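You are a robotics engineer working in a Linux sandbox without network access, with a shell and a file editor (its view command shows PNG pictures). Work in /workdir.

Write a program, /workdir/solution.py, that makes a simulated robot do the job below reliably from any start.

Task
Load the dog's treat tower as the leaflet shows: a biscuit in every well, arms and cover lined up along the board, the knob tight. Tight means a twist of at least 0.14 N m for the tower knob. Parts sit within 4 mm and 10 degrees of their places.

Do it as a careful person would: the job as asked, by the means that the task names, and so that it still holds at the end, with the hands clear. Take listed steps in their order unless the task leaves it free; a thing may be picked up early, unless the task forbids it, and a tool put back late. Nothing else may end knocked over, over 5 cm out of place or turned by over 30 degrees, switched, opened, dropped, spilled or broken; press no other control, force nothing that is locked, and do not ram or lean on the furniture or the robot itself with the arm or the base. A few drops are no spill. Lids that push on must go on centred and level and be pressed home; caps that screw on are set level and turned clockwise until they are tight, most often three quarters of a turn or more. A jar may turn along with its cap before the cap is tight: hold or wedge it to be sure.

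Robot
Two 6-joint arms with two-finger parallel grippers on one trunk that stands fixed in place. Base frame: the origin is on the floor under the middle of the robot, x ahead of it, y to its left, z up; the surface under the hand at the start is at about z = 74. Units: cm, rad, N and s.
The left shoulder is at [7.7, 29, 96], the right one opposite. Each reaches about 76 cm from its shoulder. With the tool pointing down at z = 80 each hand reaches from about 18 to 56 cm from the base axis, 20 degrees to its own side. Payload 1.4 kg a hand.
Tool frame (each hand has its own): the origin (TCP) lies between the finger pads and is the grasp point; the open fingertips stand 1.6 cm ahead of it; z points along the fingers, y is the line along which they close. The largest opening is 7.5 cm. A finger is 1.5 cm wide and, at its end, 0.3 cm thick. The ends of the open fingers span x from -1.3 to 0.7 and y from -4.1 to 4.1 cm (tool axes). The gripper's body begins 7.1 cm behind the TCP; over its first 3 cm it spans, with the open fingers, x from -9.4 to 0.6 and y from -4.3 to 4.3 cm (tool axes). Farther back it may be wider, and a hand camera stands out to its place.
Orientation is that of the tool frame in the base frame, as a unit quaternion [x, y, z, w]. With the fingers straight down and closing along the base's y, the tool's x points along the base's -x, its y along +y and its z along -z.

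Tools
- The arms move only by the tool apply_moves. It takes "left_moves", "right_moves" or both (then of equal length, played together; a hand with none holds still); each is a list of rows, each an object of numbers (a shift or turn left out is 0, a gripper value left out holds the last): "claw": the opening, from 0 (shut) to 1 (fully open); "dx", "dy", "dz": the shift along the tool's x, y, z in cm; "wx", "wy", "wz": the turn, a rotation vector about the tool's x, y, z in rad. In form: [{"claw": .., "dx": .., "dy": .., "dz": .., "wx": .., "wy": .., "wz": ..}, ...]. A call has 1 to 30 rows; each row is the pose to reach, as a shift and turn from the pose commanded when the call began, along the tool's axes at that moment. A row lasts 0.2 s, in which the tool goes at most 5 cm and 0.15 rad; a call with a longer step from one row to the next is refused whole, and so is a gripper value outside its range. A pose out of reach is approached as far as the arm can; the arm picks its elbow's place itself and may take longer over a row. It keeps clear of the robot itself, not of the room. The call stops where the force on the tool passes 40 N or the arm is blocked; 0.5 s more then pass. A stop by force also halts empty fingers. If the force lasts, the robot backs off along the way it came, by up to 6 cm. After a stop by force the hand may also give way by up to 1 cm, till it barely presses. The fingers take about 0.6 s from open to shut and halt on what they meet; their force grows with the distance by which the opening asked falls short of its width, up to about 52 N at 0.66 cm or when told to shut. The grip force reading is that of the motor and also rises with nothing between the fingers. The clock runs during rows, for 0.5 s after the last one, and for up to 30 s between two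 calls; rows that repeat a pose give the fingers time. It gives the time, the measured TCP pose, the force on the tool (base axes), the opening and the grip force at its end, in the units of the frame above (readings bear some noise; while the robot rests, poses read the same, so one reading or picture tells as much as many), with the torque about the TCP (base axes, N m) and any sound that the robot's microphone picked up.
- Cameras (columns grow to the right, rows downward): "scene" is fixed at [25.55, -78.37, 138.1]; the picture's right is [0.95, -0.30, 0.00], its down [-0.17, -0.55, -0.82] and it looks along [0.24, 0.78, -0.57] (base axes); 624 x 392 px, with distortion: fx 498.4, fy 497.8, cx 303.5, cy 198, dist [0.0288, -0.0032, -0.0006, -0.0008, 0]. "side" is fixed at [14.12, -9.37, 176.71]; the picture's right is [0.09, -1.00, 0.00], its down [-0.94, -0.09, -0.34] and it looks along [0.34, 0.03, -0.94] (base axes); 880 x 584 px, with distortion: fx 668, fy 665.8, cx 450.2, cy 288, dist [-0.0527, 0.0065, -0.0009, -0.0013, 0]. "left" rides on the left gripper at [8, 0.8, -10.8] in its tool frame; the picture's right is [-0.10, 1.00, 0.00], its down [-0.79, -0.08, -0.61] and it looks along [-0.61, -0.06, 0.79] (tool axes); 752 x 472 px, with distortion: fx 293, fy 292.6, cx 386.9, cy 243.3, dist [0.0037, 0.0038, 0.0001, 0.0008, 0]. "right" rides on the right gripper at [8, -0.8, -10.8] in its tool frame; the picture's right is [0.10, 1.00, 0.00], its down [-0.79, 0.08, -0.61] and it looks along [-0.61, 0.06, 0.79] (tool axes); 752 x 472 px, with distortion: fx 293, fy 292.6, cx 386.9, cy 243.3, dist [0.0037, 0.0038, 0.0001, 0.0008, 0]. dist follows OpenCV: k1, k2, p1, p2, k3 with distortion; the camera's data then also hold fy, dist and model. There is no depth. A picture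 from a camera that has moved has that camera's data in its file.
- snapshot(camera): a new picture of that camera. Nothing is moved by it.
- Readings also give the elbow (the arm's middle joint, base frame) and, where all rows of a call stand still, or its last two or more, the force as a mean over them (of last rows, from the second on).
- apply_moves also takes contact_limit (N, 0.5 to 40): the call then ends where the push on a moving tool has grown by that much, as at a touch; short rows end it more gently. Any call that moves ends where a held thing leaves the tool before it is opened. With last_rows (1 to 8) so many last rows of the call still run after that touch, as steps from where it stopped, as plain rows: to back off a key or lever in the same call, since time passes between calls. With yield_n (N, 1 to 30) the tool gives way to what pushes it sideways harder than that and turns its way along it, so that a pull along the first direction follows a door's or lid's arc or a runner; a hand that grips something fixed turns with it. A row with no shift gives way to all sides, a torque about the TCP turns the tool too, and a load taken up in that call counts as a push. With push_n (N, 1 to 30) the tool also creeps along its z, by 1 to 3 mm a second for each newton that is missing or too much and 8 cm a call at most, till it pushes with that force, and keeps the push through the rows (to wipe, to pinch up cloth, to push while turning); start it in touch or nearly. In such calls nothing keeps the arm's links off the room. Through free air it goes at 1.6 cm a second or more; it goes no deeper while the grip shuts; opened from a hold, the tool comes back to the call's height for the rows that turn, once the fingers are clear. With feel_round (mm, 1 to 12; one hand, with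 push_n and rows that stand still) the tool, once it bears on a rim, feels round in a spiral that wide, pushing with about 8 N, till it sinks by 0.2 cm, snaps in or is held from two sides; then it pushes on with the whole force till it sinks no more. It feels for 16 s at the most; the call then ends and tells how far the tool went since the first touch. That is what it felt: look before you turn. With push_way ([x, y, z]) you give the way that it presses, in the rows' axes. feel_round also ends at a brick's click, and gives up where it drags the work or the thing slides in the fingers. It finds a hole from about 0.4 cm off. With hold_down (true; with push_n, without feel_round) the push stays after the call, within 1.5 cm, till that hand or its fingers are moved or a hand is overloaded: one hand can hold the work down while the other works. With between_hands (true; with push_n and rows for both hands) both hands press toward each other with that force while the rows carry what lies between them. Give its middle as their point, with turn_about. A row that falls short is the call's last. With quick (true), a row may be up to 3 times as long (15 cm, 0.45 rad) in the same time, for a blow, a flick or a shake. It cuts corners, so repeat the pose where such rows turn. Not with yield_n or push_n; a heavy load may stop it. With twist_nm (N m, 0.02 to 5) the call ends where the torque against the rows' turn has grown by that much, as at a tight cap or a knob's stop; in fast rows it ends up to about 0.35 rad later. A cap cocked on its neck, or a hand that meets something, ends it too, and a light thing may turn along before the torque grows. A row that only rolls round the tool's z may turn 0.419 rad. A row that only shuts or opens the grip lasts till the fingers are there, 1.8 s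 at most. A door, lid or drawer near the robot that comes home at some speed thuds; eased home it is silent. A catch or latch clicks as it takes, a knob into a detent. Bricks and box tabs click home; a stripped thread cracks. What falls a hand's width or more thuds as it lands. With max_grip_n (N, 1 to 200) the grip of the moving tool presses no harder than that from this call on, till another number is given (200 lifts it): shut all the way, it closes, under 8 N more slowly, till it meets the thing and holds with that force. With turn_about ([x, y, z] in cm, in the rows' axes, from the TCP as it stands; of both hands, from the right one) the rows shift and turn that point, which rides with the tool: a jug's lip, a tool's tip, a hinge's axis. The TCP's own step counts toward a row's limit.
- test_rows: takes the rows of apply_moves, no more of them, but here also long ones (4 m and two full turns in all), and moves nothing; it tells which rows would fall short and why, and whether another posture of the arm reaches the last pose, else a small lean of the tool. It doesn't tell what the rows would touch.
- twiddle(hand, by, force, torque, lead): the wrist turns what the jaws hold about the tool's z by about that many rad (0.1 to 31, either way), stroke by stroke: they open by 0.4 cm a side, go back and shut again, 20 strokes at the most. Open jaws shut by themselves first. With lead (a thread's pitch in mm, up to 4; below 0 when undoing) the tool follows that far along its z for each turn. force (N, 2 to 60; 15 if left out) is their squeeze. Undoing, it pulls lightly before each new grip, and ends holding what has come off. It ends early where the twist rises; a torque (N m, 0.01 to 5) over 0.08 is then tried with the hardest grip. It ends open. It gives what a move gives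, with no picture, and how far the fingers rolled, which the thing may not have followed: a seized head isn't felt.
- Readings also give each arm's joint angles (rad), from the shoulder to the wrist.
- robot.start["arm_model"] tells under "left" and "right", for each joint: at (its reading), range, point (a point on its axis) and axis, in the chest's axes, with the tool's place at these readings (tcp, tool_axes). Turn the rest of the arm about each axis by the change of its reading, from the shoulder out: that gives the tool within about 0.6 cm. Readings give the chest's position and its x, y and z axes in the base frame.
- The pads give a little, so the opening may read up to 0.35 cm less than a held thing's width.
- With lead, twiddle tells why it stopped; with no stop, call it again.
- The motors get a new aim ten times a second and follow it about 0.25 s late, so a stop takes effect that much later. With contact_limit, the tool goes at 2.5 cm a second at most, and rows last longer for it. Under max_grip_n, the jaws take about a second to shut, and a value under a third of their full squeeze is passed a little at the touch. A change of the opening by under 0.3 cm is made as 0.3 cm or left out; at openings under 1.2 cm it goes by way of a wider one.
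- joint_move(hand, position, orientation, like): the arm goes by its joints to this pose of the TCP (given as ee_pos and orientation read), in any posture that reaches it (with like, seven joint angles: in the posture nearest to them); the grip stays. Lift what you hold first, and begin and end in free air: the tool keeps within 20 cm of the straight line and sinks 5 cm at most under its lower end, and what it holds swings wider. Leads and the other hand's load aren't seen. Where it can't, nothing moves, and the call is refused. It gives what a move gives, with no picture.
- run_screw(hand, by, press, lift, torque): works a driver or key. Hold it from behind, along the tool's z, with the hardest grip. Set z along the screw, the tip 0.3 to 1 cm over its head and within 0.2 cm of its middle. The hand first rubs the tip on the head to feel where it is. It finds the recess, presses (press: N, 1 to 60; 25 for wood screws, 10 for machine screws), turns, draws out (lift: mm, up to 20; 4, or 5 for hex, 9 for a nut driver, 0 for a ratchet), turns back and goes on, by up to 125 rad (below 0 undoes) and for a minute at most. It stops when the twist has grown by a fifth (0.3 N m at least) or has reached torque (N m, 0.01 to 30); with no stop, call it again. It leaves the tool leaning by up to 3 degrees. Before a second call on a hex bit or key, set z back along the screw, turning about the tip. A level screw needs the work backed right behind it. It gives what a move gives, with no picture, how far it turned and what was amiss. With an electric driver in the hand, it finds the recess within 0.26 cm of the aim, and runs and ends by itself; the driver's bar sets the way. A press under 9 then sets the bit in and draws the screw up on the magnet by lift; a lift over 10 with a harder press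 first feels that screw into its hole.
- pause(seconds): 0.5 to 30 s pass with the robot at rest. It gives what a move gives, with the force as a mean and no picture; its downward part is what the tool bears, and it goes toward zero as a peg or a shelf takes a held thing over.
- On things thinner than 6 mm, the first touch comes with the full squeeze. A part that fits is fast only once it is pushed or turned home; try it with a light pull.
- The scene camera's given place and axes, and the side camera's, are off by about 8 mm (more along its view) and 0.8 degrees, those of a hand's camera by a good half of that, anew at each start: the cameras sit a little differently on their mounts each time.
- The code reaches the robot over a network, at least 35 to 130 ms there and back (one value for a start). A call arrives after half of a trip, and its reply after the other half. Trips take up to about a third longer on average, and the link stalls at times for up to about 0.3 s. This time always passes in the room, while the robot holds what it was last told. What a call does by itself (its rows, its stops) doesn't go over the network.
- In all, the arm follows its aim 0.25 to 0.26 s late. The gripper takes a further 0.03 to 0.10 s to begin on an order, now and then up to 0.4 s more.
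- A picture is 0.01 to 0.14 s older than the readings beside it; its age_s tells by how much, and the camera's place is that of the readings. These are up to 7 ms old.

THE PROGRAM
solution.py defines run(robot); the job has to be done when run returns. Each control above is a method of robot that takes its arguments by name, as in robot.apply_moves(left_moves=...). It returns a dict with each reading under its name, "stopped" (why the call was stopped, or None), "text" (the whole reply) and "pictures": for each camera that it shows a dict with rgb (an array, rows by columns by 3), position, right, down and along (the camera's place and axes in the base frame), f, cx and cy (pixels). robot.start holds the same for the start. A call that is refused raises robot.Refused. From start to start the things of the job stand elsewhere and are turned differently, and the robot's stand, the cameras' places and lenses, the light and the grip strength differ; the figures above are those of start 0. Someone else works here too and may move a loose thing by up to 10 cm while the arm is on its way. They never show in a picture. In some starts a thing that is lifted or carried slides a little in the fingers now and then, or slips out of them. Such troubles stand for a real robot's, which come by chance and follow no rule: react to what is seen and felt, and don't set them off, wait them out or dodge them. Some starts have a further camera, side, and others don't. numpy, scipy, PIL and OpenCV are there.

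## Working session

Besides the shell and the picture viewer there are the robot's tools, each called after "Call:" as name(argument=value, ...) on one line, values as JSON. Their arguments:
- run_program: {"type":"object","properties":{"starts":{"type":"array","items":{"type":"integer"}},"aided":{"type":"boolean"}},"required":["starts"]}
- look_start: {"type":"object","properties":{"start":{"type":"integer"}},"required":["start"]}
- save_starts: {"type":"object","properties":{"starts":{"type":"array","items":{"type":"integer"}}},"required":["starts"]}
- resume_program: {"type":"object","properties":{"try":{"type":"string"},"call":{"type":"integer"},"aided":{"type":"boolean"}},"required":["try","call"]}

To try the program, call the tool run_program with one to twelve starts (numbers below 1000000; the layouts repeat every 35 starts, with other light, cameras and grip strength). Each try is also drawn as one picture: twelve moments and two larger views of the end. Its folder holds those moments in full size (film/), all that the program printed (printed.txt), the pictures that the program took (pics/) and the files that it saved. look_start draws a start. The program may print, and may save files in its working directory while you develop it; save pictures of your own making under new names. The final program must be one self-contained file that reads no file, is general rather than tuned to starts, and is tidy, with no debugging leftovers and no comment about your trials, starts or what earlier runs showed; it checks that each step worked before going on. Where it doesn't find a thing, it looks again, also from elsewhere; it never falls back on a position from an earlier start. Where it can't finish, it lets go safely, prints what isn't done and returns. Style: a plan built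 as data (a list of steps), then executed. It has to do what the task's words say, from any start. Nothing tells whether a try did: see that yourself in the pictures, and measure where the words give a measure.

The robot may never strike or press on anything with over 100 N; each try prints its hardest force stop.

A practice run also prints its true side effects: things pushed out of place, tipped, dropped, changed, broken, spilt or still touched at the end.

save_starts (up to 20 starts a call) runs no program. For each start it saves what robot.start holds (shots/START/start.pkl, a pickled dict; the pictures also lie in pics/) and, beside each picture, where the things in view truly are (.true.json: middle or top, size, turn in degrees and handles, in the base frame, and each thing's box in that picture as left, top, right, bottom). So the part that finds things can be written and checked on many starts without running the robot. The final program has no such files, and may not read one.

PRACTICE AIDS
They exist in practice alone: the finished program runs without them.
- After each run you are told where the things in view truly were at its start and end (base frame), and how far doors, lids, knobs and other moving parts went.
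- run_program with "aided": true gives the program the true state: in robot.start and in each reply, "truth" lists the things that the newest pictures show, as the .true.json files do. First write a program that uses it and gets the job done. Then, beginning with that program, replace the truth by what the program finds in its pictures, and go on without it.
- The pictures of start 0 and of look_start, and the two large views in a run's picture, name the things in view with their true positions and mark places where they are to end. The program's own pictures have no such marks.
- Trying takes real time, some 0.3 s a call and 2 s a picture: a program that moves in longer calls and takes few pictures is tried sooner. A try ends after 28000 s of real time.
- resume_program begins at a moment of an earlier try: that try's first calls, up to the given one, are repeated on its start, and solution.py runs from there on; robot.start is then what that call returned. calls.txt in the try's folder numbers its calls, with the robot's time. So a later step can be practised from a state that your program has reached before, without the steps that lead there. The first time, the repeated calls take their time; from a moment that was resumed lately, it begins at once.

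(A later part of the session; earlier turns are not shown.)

View /workdir/dev/a.png

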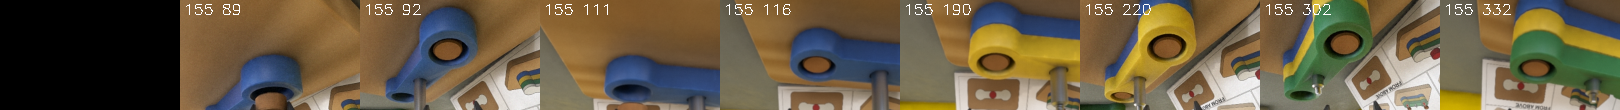

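Call:
run_program(starts=[158,159,160,161,162,163,164,165,166,167,168,170])

```text
start 158: the program ran to its end; ended at 1425 s after 842 calls; force stops 0; side effects: none; picture: runs/077_start158/film.png
truly, at the start (base frame, cm): treat tower board middle [61.9, -4.1, 80.4], turned -92.0 degrees; blue swivel arm middle [57.9, -25.1, 75.2], turned -12.0 degrees; dog biscuit middle [38.0, 4.0, 74.7], turned 127.0 degrees; dog biscuit middle [40.9, 13.8, 74.7], turned -24.0 degrees; yellow swivel arm middle [72.4, 33.9, 75.2], turned -28.0 degrees; dog biscuit middle [48.8, 5.7, 74.7], turned 86.0 degrees; dog biscuit middle [38.8, -24.1, 74.7], turned -70.0 degrees; green swivel arm middle [64.0, -39.2, 75.2], turned 157.0 degrees; dog biscuit middle [43.6, 1.3, 74.7], turned 89.0 degrees; dog biscuit middle [45.9, -5.4, 74.7], turned -72.0 degrees; white swivel cover middle [61.6, 17.9, 74.7], turned -8.0 degrees; tower knob middle [45.0, -14.8, 75.2], turned -10.0 degrees
truly, at the end (base frame, cm): treat tower board middle [61.8, -4.3, 80.4], turned -92.0 degrees; blue swivel arm middle [61.9, -4.3, 78.4], turned 89.0 degrees; dog biscuit middle [62.1, 2.6, 78.5], turned 96.0 degrees; dog biscuit middle [61.5, -11.0, 83.4], turned -75.0 degrees; yellow swivel arm middle [61.8, -4.2, 80.8], turned -91.0 degrees; dog biscuit middle [61.5, -10.9, 80.9], turned 76.0 degrees; dog biscuit middle [61.7, -10.9, 78.5], turned -73.0 degrees; green swivel arm middle [61.8, -4.3, 83.2], turned -92.0 degrees; dog biscuit middle [61.8, 2.6, 80.9], turned 159.0 degrees; dog biscuit middle [62.2, 2.5, 83.4], turned -23.0 degrees; white swivel cover middle [61.8, -4.3, 85.1], turned -92.0 degrees; tower knob middle [61.8, -4.3, 87.1], turned -63.0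 degrees; scrap tray middle [53.0, -57.2, 75.1], turned -90.0 degrees
second biscuit into the yellow arm: the biscuit has been moved
The treat tower is loaded.

start 159: the program ran to its end; ended at 1490 s after 849 calls; force stops 0; side effects: none; picture: runs/077_start159/film.png
truly, at the start (base frame, cm): treat tower board middle [56.5, -1.2, 80.4], turned -77.0 degrees; blue swivel arm middle [54.5, -23.1, 75.2], turned 0.0 degrees; dog biscuit middle [36.9, -3.2, 74.7], turned -89.0 degrees; dog biscuit middle [53.1, 21.5, 74.7], turned -166.0 degrees; yellow swivel arm middle [40.5, 36.2, 75.2], turned 52.0 degrees; dog biscuit middle [39.3, -9.5, 74.7], turned 145.0 degrees; dog biscuit middle [23.5, 9.6, 74.7], turned -17.0 degrees; green swivel arm middle [53.7, -35.9, 75.2], turned 27.0 degrees; dog biscuit middle [33.4, 13.5, 74.7], turned -27.0 degrees; dog biscuit middle [32.5, -14.9, 74.7], turned -120.0 degrees; white swivel cover middle [62.5, 28.9, 74.7], turned 87.0 degrees; tower knob middle [26.0, -11.7, 75.2], turned -106.0 degrees
truly, at the end (base frame, cm): treat tower board middle [56.5, -1.2, 80.4], turned -77.0 degrees; blue swivel arm middle [56.6, -1.2, 78.4], turned 103.0 degrees; dog biscuit middle [58.3, -7.9, 78.5], turned -76.0 degrees; dog biscuit middle [55.0, 5.4, 78.5], turned 109.0 degrees; yellow swivel arm middle [56.6, -1.2, 80.8], turned -76.0 degrees; dog biscuit middle [55.1, 5.5, 83.4], turned 158.0 degrees; dog biscuit middle [58.3, -7.9, 83.4], turned 175.0 degrees; green swivel arm middle [56.6, -1.2, 83.2], turned 102.0 degrees; dog biscuit middle [58.2, -7.7, 80.9], turned -64.0 degrees; dog biscuit middle [55.0, 5.4, 80.9], turned -75.0 degrees; white swivel cover middle [56.5, -1.2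, 85.1], turned -77.0 degrees; tower knob middle [56.5, -1.2, 87.1], turned -37.0 degrees; scrap tray middle [48.0, -52.2, 75.1], turned -90.0 degrees; thumb nut middle [48.5, -70.0, 86.0], turned -90.0 degrees; stove fan head middle [46.7, -70.0, 83.0], turned -90.0 degrees
The treat tower is loaded.

start 160: the program ran to its end; ended at 1484 s after 866 calls; force stops 0; side effects: none; picture: runs/077_start160/film.png
truly, at the start (base frame, cm): treat tower board middle [58.4, -6.7, 80.4], turned -84.0 degrees; blue swivel arm middle [56.4, -27.7, 75.2], turned -1.0 degrees; dog biscuit middle [49.2, 29.3, 74.7], turned -142.0 degrees; dog biscuit middle [38.2, 26.6, 74.7], turned 66.0 degrees; yellow swivel arm middle [64.4, 27.8, 75.2], turned -178.0 degrees; dog biscuit middle [44.3, -12.2, 74.7], turned 179.0 degrees; dog biscuit middle [37.9, -2.7, 74.7], turned -102.0 degrees; green swivel arm middle [56.7, -40.7, 75.2], turned 142.0 degrees; dog biscuit middle [33.9, 9.1, 74.7], turned -104.0 degrees; dog biscuit middle [31.9, -25.2, 74.7], turned -125.0 degrees; white swivel cover middle [51.0, 15.0, 74.7], turned 0.0 degrees; tower knob middle [39.9, -22.7, 75.2], turned -96.0 degrees
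truly, at the end (base frame, cm): treat tower board middle [58.5, -6.7, 80.4], turned -85.0 degrees; blue swivel arm middle [58.5, -6.8, 78.4], turned 94.0 degrees; dog biscuit middle [58.0, 0.1, 78.5], turned 163.0 degrees; dog biscuit middle [57.8, 0.1, 80.9], turned 12.0 degrees; yellow swivel arm middle [58.5, -6.7, 80.8], turned 94.0 degrees; dog biscuit middle [58.9, -13.7, 78.5], turned -175.0 degrees; dog biscuit middle [57.9, 0.1, 83.4], turned -156.0 degrees; green swivel arm middle [58.5, -6.8, 83.2], turned -85.0 degrees; dog biscuit middle [59.0, -13.5, 80.9], turned 159.0 degrees; white swivel cover middle [58.4, -6.8, 85.1], turned -85.0 degrees; tower knob middle [58.5, -6.7, 87.1], turned -109.0 degrees; scrap tray middle [48.0, -57.2, 75.1], turned -90.0 degrees
The treat tower is loaded.

start 161: the program ran to its end; ended at 1619 s after 906 calls; force stops 0; side effects: none; picture: runs/077_start161/film.png
truly, at the start (base frame, cm): treat tower board middle [63.4, -7.8, 80.4], turned -84.0 degrees; blue swivel arm middle [57.4, -30.6, 75.2], turned -3.0 degrees; dog biscuit middle [42.9, -7.7, 74.7], turned -11.0 degrees; dog biscuit middle [48.3, -11.3, 74.7], turned -166.0 degrees; yellow swivel arm middle [58.0, 23.4, 75.2], turned -174.0 degrees; dog biscuit middle [48.6, 1.0, 74.7], turned 123.0 degrees; dog biscuit middle [32.2, 7.8, 74.7], turned -70.0 degrees; green swivel arm middle [59.9, -43.4, 75.2], turned 164.0 degrees; dog biscuit middle [43.0, -19.8, 74.7], turned -94.0 degrees; dog biscuit middle [41.9, 8.5, 74.7], turned -162.0 degrees; white swivel cover middle [57.4, 14.0, 74.7], turned -1.0 degrees; tower knob middle [34.9, -31.9, 75.2], turned -13.0 degrees
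truly, at the end (base frame, cm): treat tower board middle [63.3, -7.8, 80.4], turned -85.0 degrees; blue swivel arm middle [63.3, -7.8, 78.4], turned 96.0 degrees; dog biscuit middle [64.3, -14.6, 78.5], turned -160.0 degrees; yellow swivel arm middle [63.3, -7.8, 80.8], turned -85.0 degrees; dog biscuit middle [62.8, -1.0, 80.9], turned 149.0 degrees; dog biscuit middle [64.2, -14.6, 80.9], turned -130.0 degrees; green swivel arm middle [63.3, -7.8, 83.2], turned -84.0 degrees; dog biscuit middle [62.7, -0.9, 78.5], turned -88.0 degrees; dog biscuit middle [62.6, -1.1, 83.4], turned -135.0 degrees; white swivel cover middle [63.3, -7.8, 85.1], turned 96.0 degrees; tower knob middle [63.3, -7.8, 87.1], turned 94.0 degrees; scrap tray middle [53.0, -62.2, 75.1], turned -90.0 degrees
cover onto the post: stopped in row 8 (left hand): the held thing left the tool; the commanded pose is now the measured one
The treat tower is loaded.

start 162: the program ran to its end; ended at 1400 s after 812 calls; force stops 0; side effects: none; picture: runs/077_start162/film.png
truly, at the start (base frame, cm): treat tower board middle [57.2, 5.8, 80.4], turned -92.0 degrees; blue swivel arm middle [55.3, -13.2, 75.2], turned 2.0 degrees; dog biscuit middle [44.7, 33.7, 74.7], turned -108.0 degrees; dog biscuit middle [44.0, 7.7, 74.7], turned 124.0 degrees; yellow swivel arm middle [57.2, 42.5, 75.2], turned 12.0 degrees; dog biscuit middle [37.8, 6.9, 74.7], turned -58.0 degrees; dog biscuit middle [46.6, -21.7, 74.7], turned 29.0 degrees; green swivel arm middle [60.7, -31.4, 75.2], turned -171.0 degrees; dog biscuit middle [41.9, -27.4, 74.7], turned 24.0 degrees; dog biscuit middle [38.3, 23.6, 74.7], turned -128.0 degrees; white swivel cover middle [58.2, 27.3, 74.7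], turned 178.0 degrees; tower knob middle [35.4, -3.6, 75.2], turned -28.0 degrees
truly, at the end (base frame, cm): treat tower board middle [57.2, 5.9, 80.4], turned -92.0 degrees; blue swivel arm middle [57.2, 5.8, 78.4], turned 88.0 degrees; dog biscuit middle [57.5, 12.8, 78.5], turned 52.0 degrees; yellow swivel arm middle [57.2, 5.9, 80.8], turned -92.0 degrees; dog biscuit middle [57.1, -1.0, 83.4], turned -109.0 degrees; dog biscuit middle [56.8, -1.0, 80.9], turned 28.0 degrees; green swivel arm middle [57.1, 5.8, 83.2], turned -91.0 degrees; dog biscuit middle [56.8, -0.9, 78.5], turned 22.0 degrees; dog biscuit middle [57.4, 12.5, 80.9], turned 161.0 degrees; white swivel cover middle [57.2, 5.9, 85.1], turned 90.0 degrees; tower knob middle [57.2, 5.9, 87.1], turned -111.0 degrees; scrap tray middle [48.0, -47.2, 75.1], turned -90.0 degrees; thumb nut middle [48.5, -65.0, 86.0], turned -90.0 degrees; stove fan head middle [46.7, -65.0, 83.0], turned -90.0 degrees; new module middle [48.5, -65.0, 80.5], turned -90.0 degrees; stove fan foot middle [48.5, -65.0, 80.1], turned -90.0 degrees
knob tight: the parts had turned with the knob
The treat tower is loaded.

start 163: the program ran to its end; ended at 1629 s after 919 calls; force stops 0; side effects: none; picture: runs/077_start163/film.png
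truly, at the start (base frame, cm): treat tower board middle [67.0, -16.0, 80.4], turned 89.0 degrees; blue swivel arm middle [65.0, -37.0, 75.2], turned 3.0 degrees; dog biscuit middle [49.2, -26.8, 74.7], turned -116.0 degrees; dog biscuit middle [33.3, -25.9, 74.7], turned 139.0 degrees; yellow swivel arm middle [58.4, 22.3, 75.2], turned -19.0 degrees; dog biscuit middle [51.3, -14.9, 74.7], turned 98.0 degrees; dog biscuit middle [42.7, 9.1, 74.7], turned -132.0 degrees; green swivel arm middle [73.0, -51.6, 75.2], turned 151.0 degrees; dog biscuit middle [46.9, -50.4, 74.7], turned -179.0 degrees; dog biscuit middle [31.9, 6.0, 74.7], turned -135.0 degrees; white swivel cover middle [60.6, 7.0, 74.7], turned -26.0 degrees; tower knob middle [39.2, -11.4, 75.2], turned 31.0 degrees
truly, at the end (base frame, cm): treat tower board middle [66.8, -16.1, 80.4], turned 88.0 degrees; blue swivel arm middle [66.8, -16.1, 78.4], turned 89.0 degrees; dog biscuit middle [67.0, -9.4, 80.9], turned -173.0 degrees; dog biscuit middle [67.0, -9.4, 83.4], turned -142.0 degrees; yellow swivel arm middle [66.9, -16.2, 80.8], turned 88.0 degrees; dog biscuit middle [66.4, -23.0, 80.9], turned 157.0 degrees; dog biscuit middle [67.0, -9.4, 78.5], turned -133.0 degrees; green swivel arm middle [66.8, -16.1, 83.2], turned -92.0 degrees; dog biscuit middle [66.7, -23.1, 83.4], turned -66.0 degrees; dog biscuit middle [66.9, -23.0, 78.5], turned -172.0 degrees; white swivel cover middle [66.8, -16.1, 85.1], turned 88.0 degrees; tower knob middle [66.8, -16.1, 87.1], turned -79.0 degrees
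yellow arm onto the post: the yellow arm has been moved
The treat tower is loaded.

start 164: the program ran to its end; ended at 1597 s after 927 calls; force stops 0; side effects: none; picture: runs/077_start164/film.png
truly, at the start (base frame, cm): treat tower board middle [61.9, 5.7, 80.4], turned 92.0 degrees; blue swivel arm middle [64.6, -19.7, 75.2], turned 5.0 degrees; dog biscuit middle [31.3, -3.4, 74.7], turned 67.0 degrees; dog biscuit middle [35.1, 32.0, 74.7], turned 10.0 degrees; yellow swivel arm middle [57.7, 43.2, 75.2], turned -63.0 degrees; dog biscuit middle [37.0, -9.0, 74.7], turned 128.0 degrees; dog biscuit middle [37.6, 4.6, 74.7], turned 46.0 degrees; green swivel arm middle [47.2, -29.9, 75.2], turned -174.0 degrees; dog biscuit middle [38.2, -20.2, 74.7], turned -75.0 degrees; dog biscuit middle [27.6, 11.5, 74.7], turned -23.0 degrees; white swivel cover middle [59.5, 27.2, 74.7], turned -3.0 degrees; tower knob middle [47.0, -15.6, 75.2], turned -87.0 degrees
truly, at the end (base frame, cm): treat tower board middle [61.6, 5.6, 80.4], turned 90.0 degrees; blue swivel arm middle [61.7, 5.6, 78.4], turned 91.0 degrees; dog biscuit middle [61.7, -1.3, 78.5], turned 17.0 degrees; dog biscuit middle [61.8, 12.4, 78.5], turned -69.0 degrees; yellow swivel arm middle [61.7, 5.6, 80.8], turned -88.0 degrees; dog biscuit middle [61.8, 12.4, 83.4], turned 0.0 degrees; green swivel arm middle [61.7, 5.6, 83.2], turned -88.0 degrees; dog biscuit middle [62.0, -1.1, 83.4], turned -54.0 degrees; dog biscuit middle [61.8, 12.4, 80.9], turned 33.0 degrees; white swivel cover middle [61.7, 5.7, 85.1], turned -88.0 degrees; tower knob middle [61.6, 5.6, 87.1], turned -52.0 degrees; scrap tray middle [48.0, -47.2, 75.1], turned -90.0 degrees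; thumb nut middle [48.5, -65.0, 86.0], turned -90.0 degrees; stove fan head middle [46.7, -65.0, 83.0], turned -90.0 degrees; new module middle [48.5, -65.0, 80.5], turned -90.0 degrees; stove fan foot middle [48.5, -65.0, 80.1], turned -90.0 degrees
knob tight: the parts had turned with the knob
The treat tower is loaded.

start 165: the program ran to its end; ended at 1346 s after 786 calls; force stops 0; side effects: none; picture: runs/077_start165/film.png
truly, at the start (base frame, cm): treat tower board middle [58.6, -6.9, 80.4], turned -90.0 degrees; blue swivel arm middle [55.0, -26.5, 75.2], turned 0.0 degrees; dog biscuit middle [36.9, -16.6, 74.7], turned -134.0 degrees; dog biscuit middle [45.3, -13.5, 74.7], turned 96.0 degrees; yellow swivel arm middle [61.6, 29.1, 75.2], turned 161.0 degrees; dog biscuit middle [40.3, -23.4, 74.7], turned 130.0 degrees; dog biscuit middle [35.5, 18.9, 74.7], turned -95.0 degrees; green swivel arm middle [51.5, -40.1, 75.2], turned 3.0 degrees; dog biscuit middle [39.6, 11.1, 74.7], turned 43.0 degrees; dog biscuit middle [43.6, -7.5, 74.7], turned 21.0 degrees; white swivel cover middle [54.8, 14.8, 74.7], turned -7.0 degrees; tower knob middle [34.4, -5.1, 75.2], turned 55.0 degrees
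truly, at the end (base frame, cm): treat tower board middle [58.6, -6.9, 80.4], turned -90.0 degrees; blue swivel arm middle [58.6, -6.8, 78.4], turned 89.0 degrees; dog biscuit middle [58.6, -13.8, 83.4], turned -178.0 degrees; dog biscuit middle [58.5, -13.6, 78.5], turned 96.0 degrees; yellow swivel arm middle [58.6, -6.8, 80.8], turned 92.0 degrees; dog biscuit middle [58.8, -13.6, 80.9], turned 111.0 degrees; dog biscuit middle [58.7, 0.1, 78.5], turned -178.0 degrees; green swivel arm middle [58.6, -6.8, 83.2], turned 91.0 degrees; dog biscuit middle [58.8, 0.0, 83.4], turned -22.0 degrees; dog biscuit middle [58.4, 0.0, 80.9], turned -49.0 degrees; white swivel cover middle [58.6, -6.9, 85.1], turned -88.0 degrees; tower knob middle [58.6, -6.9, 87.1], turned 2.0 degrees; scrap tray middle [48.0, -57.2, 75.1], turned -90.0 degrees; thumb nut middle [48.5, -75.0, 86.0], turned -90.0 degrees
second biscuit into the yellow arm: the biscuit has been moved
The treat tower is loaded.

start 166: the program ran to its end; ended at 1427 s after 837 calls; force stops 0; side effects: none; picture: runs/077_start166/film.png
truly, at the start (base frame, cm): treat tower board middle [59.0, -1.6, 80.4], turned 77.0 degrees; blue swivel arm middle [53.2, -22.0, 75.2], turned 2.0 degrees; dog biscuit middle [57.5, 39.3, 74.7], turned 110.0 degrees; dog biscuit middle [39.6, 8.9, 74.7], turned -5.0 degrees; yellow swivel arm middle [49.6, 29.4, 75.2], turned -6.0 degrees; dog biscuit middle [30.1, 2.7, 74.7], turned 47.0 degrees; dog biscuit middle [34.0, -17.3, 74.7], turned 121.0 degrees; green swivel arm middle [60.0, -32.6, 75.2], turned -169.0 degrees; dog biscuit middle [36.5, 18.5, 74.7], turned 0.0 degrees; dog biscuit middle [29.5, -12.1, 74.7], turned 177.0 degrees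; white swivel cover middle [58.4, 20.0, 74.7], turned 176.0 degrees; tower knob middle [42.9, -2.9, 75.2], turned -90.0 degrees
truly, at the end (base frame, cm): treat tower board middle [59.0, -1.7, 80.4], turned 76.0 degrees; blue swivel arm middle [59.0, -1.7, 78.4], turned 75.0 degrees; dog biscuit middle [60.7, 4.7, 78.5], turned 55.0 degrees; dog biscuit middle [57.4, -8.1, 80.9], turned -29.0 degrees; yellow swivel arm middle [59.1, -1.7, 80.8], turned -104.0 degrees; dog biscuit middle [60.9, 4.9, 83.4], turned 123.0 degrees; dog biscuit middle [57.2, -8.5, 78.5], turned 167.0 degrees; green swivel arm middle [59.1, -1.6, 83.2], turned -105.0 degrees; dog biscuit middle [57.3, -8.1, 83.4], turned -38.0 degrees; dog biscuit middle [60.8, 4.9, 80.9], turned -117.0 degrees; white swivel cover middle [59.0, -1.7, 85.1], turned 74.0 degrees; tower knob middle [59.0, -1.7, 87.1], turned -136.0 degrees; scrap tray middle [48.0, -52.2, 75.1], turned -90.0 degrees; thumb nut middle [48.5, -70.0, 86.0], turned -90.0 degrees; stove fan head middle [46.7, -70.0, 83.0], turned -90.0 degrees; new module middle [48.5, -70.0, 80.5], turned -90.0 degrees
The treat tower is loaded.

start 167: the program ran to its end; ended at 1473 s after 853 calls; force stops 0; side effects: none; picture: runs/077_start167/film.png
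truly, at the start (base frame, cm): treat tower board middle [58.9, -8.9, 80.4], turned -82.0 degrees; blue swivel arm middle [39.6, -30.8, 75.2], turned 7.0 degrees; dog biscuit middle [45.1, 2.3, 74.7], turned 168.0 degrees; dog biscuit middle [44.0, -11.2, 74.7], turned 58.0 degrees; yellow swivel arm middle [55.7, 24.9, 75.2], turned 4.0 degrees; dog biscuit middle [59.7, 34.5, 74.7], turned -125.0 degrees; dog biscuit middle [44.0, 9.6, 74.7], turned 104.0 degrees; green swivel arm middle [72.1, -44.6, 75.2], turned 77.0 degrees; dog biscuit middle [37.0, 5.0, 74.7], turned 56.0 degrees; dog biscuit middle [39.8, -3.5, 74.7], turned 24.0 degrees; white swivel cover middle [57.5, 13.7, 74.7], turned 13.0 degrees; tower knob middle [41.9, -18.0, 75.2], turned -169.0 degrees
truly, at the end (base frame, cm): treat tower board middle [58.9, -9.0, 80.4], turned -82.0 degrees; blue swivel arm middle [58.9, -9.0, 78.4], turned 97.0 degrees; dog biscuit middle [57.6, -2.2, 80.9], turned 87.0 degrees; dog biscuit middle [59.5, -15.8, 78.5], turned 23.0 degrees; yellow swivel arm middle [59.0, -9.0, 80.8], turned -82.0 degrees; dog biscuit middle [58.0, -2.3, 78.5], turned -175.0 degrees; dog biscuit middle [57.8, -2.3, 83.4], turned 167.0 degrees; green swivel arm middle [59.0, -9.0, 83.2], turned 97.0 degrees; dog biscuit middle [59.6, -15.7, 80.9], turned -2.0 degrees; dog biscuit middle [59.4, -15.8, 83.4], turned -38.0 degrees; white swivel cover middle [58.9, -9.0, 85.1], turned -82.0 degrees; tower knob middle [58.9, -9.0, 87.1], turned 170.0 degrees; scrap tray middle [48.0, -57.2, 75.1], turned -90.0 degrees; thumb nut middle [48.5, -75.0, 86.0], turned -90.0 degrees
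second biscuit into the blue arm: the biscuit has been moved
The treat tower is loaded.

start 168: the program ran to its end; ended at 1561 s after 911 calls; force stops 0; side effects: none; picture: runs/077_start168/film.png
truly, at the start (base frame, cm): treat tower board middle [60.7, 1.3, 80.4], turned -85.0 degrees; blue swivel arm middle [62.7, -21.6, 75.2], turned 13.0 degrees; dog biscuit middle [42.6, 12.0, 74.7], turned -96.0 degrees; dog biscuit middle [50.9, 35.7, 74.7], turned -139.0 degrees; yellow swivel arm middle [68.7, 30.8, 75.2], turned -4.0 degrees; dog biscuit middle [54.5, 29.4, 74.7], turned -87.0 degrees; dog biscuit middle [43.3, -28.9, 74.7], turned 141.0 degrees; green swivel arm middle [62.2, -32.7, 75.2], turned -173.0 degrees; dog biscuit middle [36.0, 12.9, 74.7], turned -172.0 degrees; dog biscuit middle [39.1, -4.9, 74.7], turned 14.0 degrees; white swivel cover middle [57.8, 21.4, 74.7], turned -1.0 degrees; tower knob middle [42.1, 2.6, 75.2], turned 6.0 degrees
truly, at the end (base frame, cm): treat tower board middle [60.6, 1.3, 80.4], turned -85.0 degrees; blue swivel arm middle [60.7, 1.3, 78.4], turned 95.0 degrees; dog biscuit middle [61.3, -5.5, 80.9], turned -80.0 degrees; dog biscuit middle [59.8, 8.2, 80.9], turned 168.0 degrees; yellow swivel arm middle [60.6, 1.3, 80.8], turned -84.0 degrees; dog biscuit middle [60.0, 8.1, 78.5], turned -142.0 degrees; dog biscuit middle [61.0, -5.6, 78.5], turned 146.0 degrees; green swivel arm middle [60.6, 1.3, 83.2], turned -85.0 degrees; dog biscuit middle [60.1, 8.2, 83.4], turned 142.0 degrees; dog biscuit middle [61.1, -5.3, 83.4], turned 29.0 degrees; white swivel cover middle [60.6, 1.3, 85.1], turned -84.0 degrees; tower knob middle [60.6, 1.3, 87.1], turned -47.0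 degrees; scrap tray middle [53.0, -52.2, 75.1], turned -90.0 degrees; thumb nut middle [53.5, -70.0, 86.0], turned -90.0 degrees; stove fan head middle [51.7, -70.0, 83.0], turned -90.0 degrees; new module middle [53.5, -70.0, 80.5], turned -90.0 degrees
The treat tower is loaded.

start 170: the program ran to its end; ended at 1457 s after 850 calls; force stops 0; side effects: none; picture: runs/077_start170/film.png
truly, at the start (base frame, cm): treat tower board middle [58.0, -1.3, 80.4], turned 101.0 degrees; blue swivel arm middle [60.0, -22.3, 75.2], turned 3.0 degrees; dog biscuit middle [33.3, 0.0, 74.7], turned -30.0 degrees; dog biscuit middle [42.6, 14.8, 74.7], turned -75.0 degrees; yellow swivel arm middle [57.0, 34.2, 75.2], turned 167.0 degrees; dog biscuit middle [31.5, 20.0, 74.7], turned 28.0 degrees; dog biscuit middle [39.8, -2.3, 74.7], turned 133.0 degrees; green swivel arm middle [64.6, -34.8, 75.2], turned -27.0 degrees; dog biscuit middle [41.6, 6.4, 74.7], turned 9.0 degrees; dog biscuit middle [34.8, -14.5, 74.7], turned 130.0 degrees; white swivel cover middle [58.2, 19.6, 74.7], turned 6.0 degrees; tower knob middle [43.3, -21.0, 75.2], turned 64.0 degrees
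truly, at the end (base frame, cm): treat tower board middle [58.1, -1.4, 80.4], turned 101.0 degrees; blue swivel arm middle [58.1, -1.4, 78.4], turned 100.0 degrees; dog biscuit middle [59.2, -8.2, 78.5], turned -67.0 degrees; dog biscuit middle [59.1, -8.1, 83.4], turned -106.0 degrees; yellow swivel arm middle [58.1, -1.3, 80.8], turned 100.0 degrees; dog biscuit middle [56.8, 5.5, 80.9], turned 37.0 degrees; dog biscuit middle [56.9, 5.3, 83.4], turned 168.0 degrees; green swivel arm middle [58.1, -1.4, 83.2], turned 100.0 degrees; dog biscuit middle [59.4, -8.1, 80.9], turned -35.0 degrees; dog biscuit middle [56.9, 5.4, 78.5], turned 172.0 degrees; white swivel cover middle [58.0, -1.4, 85.1], turned -79.0 degrees; tower knob middle [58.1, -1.4, 87.1], turned 80.0 degrees; scrap tray middle [53.0, -52.2, 75.1], turned -90.0 degrees; thumb nut middle [53.5, -70.0, 86.0], turned -90.0 degrees; stove fan head middle [51.7, -70.0, 83.0], turned -90.0 degrees
yellow arm onto the post: the yellow arm isn't where it was
The treat tower is loaded.
```

```bash
cd /workdir && md5sum solution.py runs/075_start135/solution.py runs/076_start145/solution.py runs/077_start170/solution.py && grep -nE "open\(|pickle|truth|imwrite|imread" solution.py; cd dev && python3 wells2.py 077_start160 077_start161 077_start162 077_start164 && cp a.png wells_077.png
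```

```text
bd82bb7ee83cd03b46bc804d30f6a0e8  solution.py
bd82bb7ee83cd03b46bc804d30f6a0e8  runs/075_start135/solution.py
bd82bb7ee83cd03b46bc804d30f6a0e8  runs/076_start145/solution.py
bd82bb7ee83cd03b46bc804d30f6a0e8  runs/077_start170/solution.py
077_start160 7
077_start161 8
077_start162 8
077_start164 6
```

View /workdir/dev/wells_077.png

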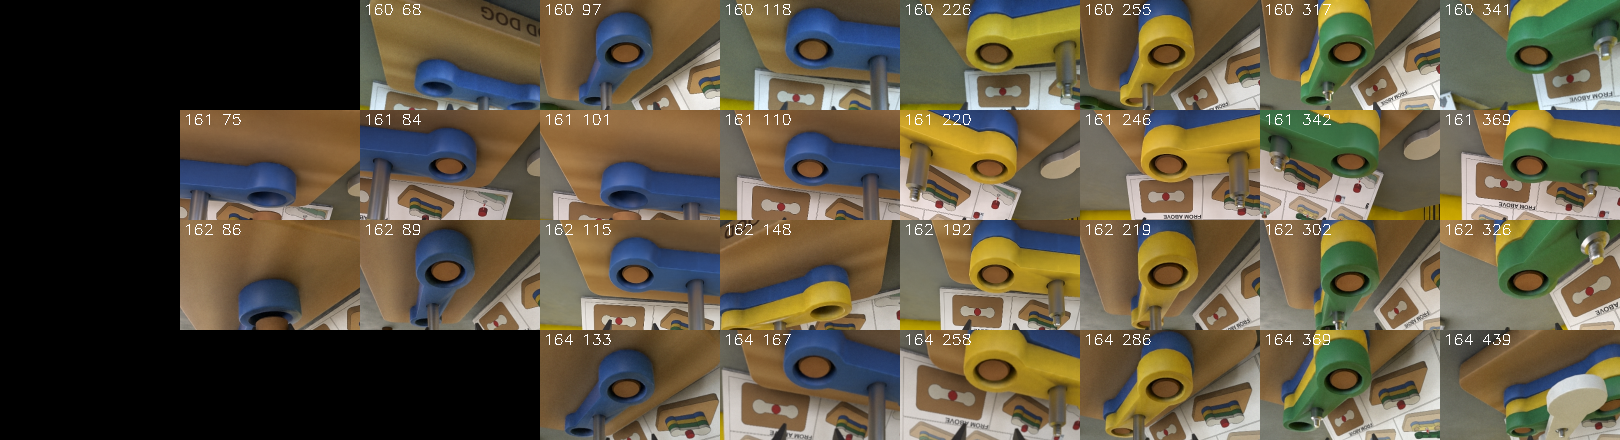

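View /workdir/runs/077_start161/film.png

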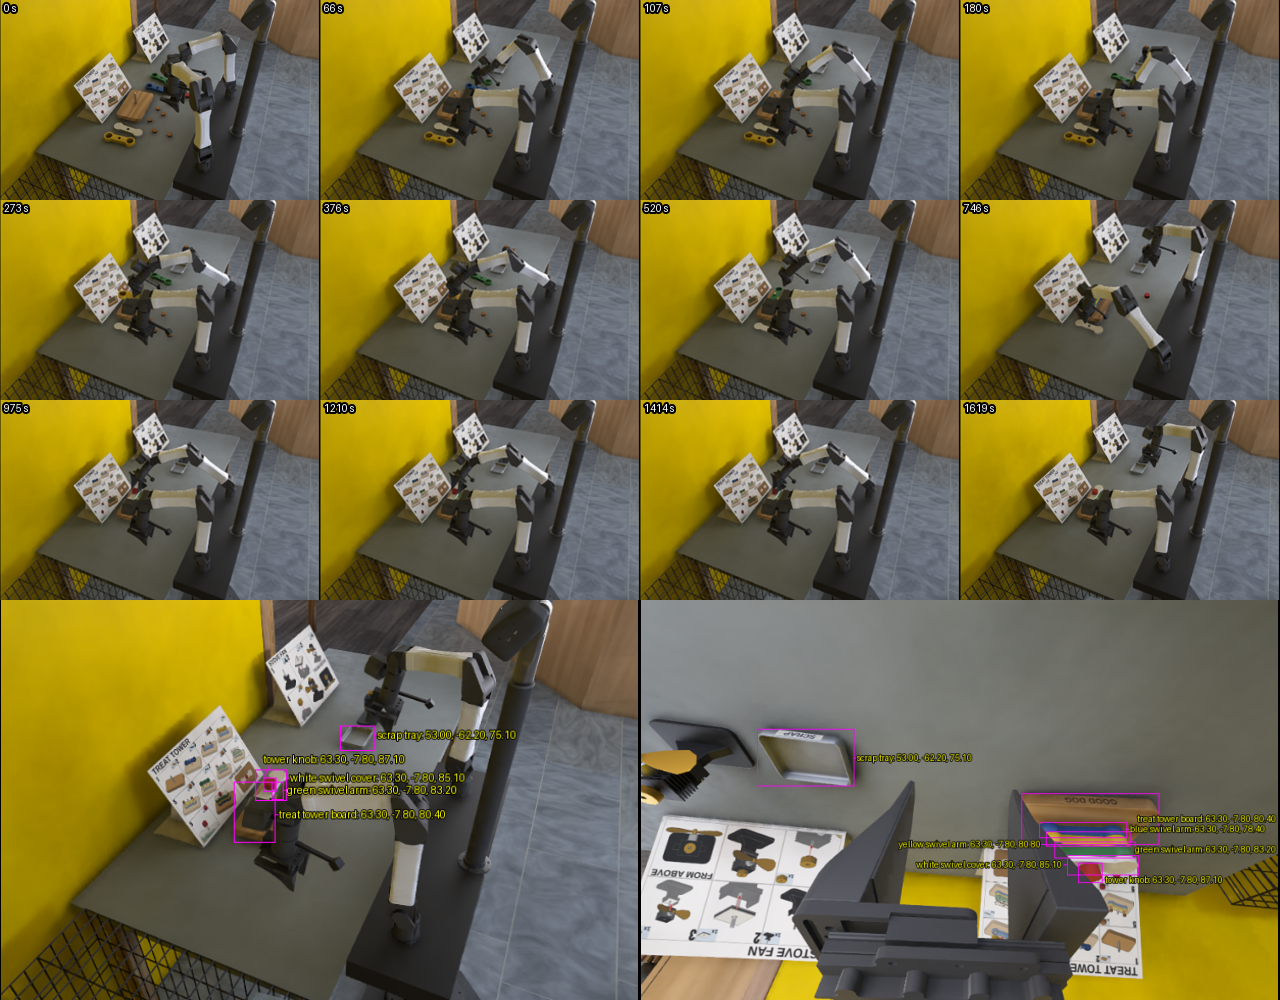

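View /workdir/runs/077_start170/film.png

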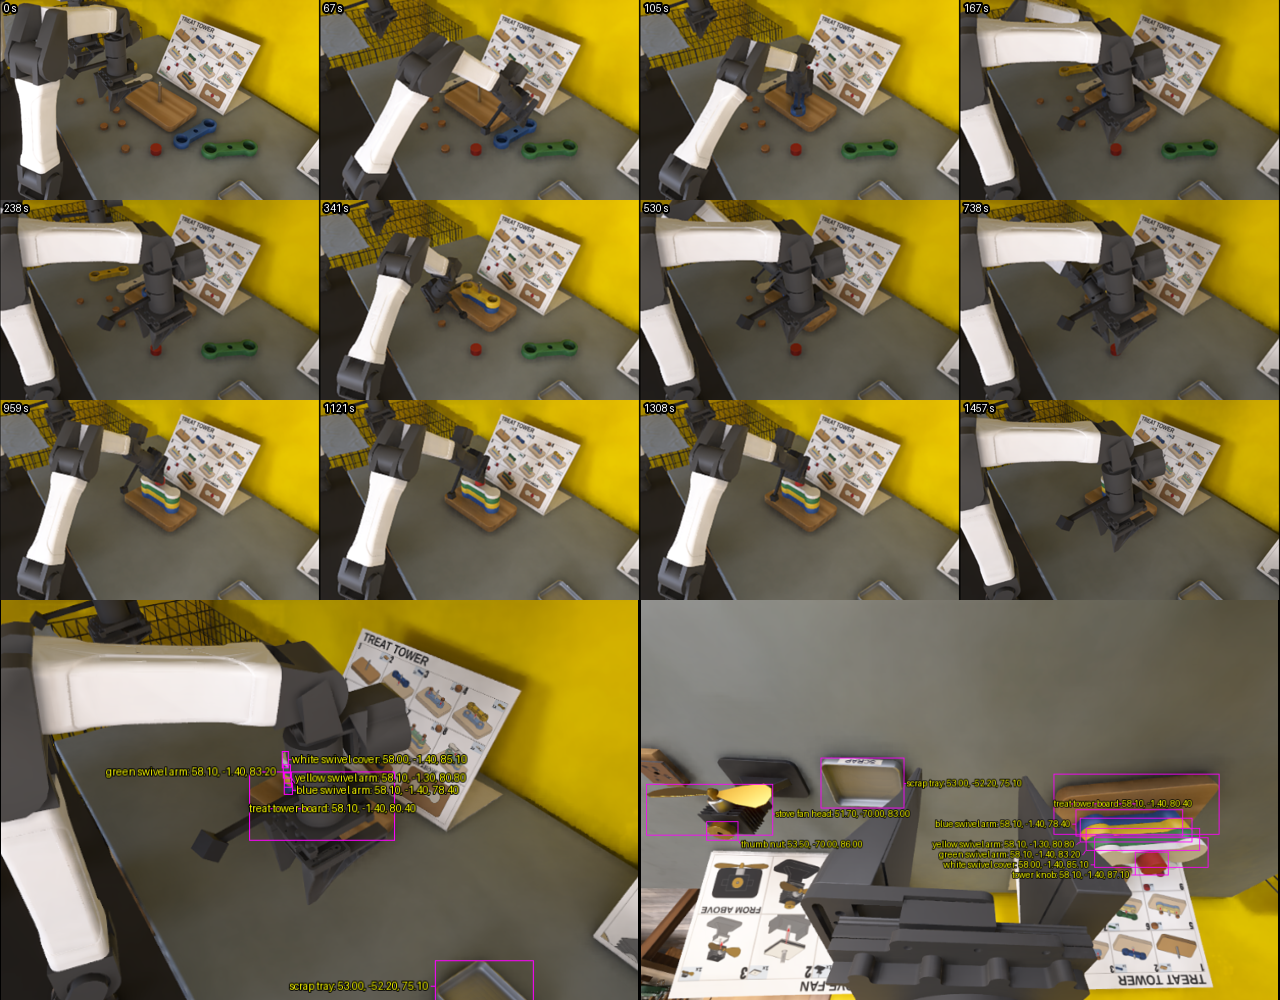

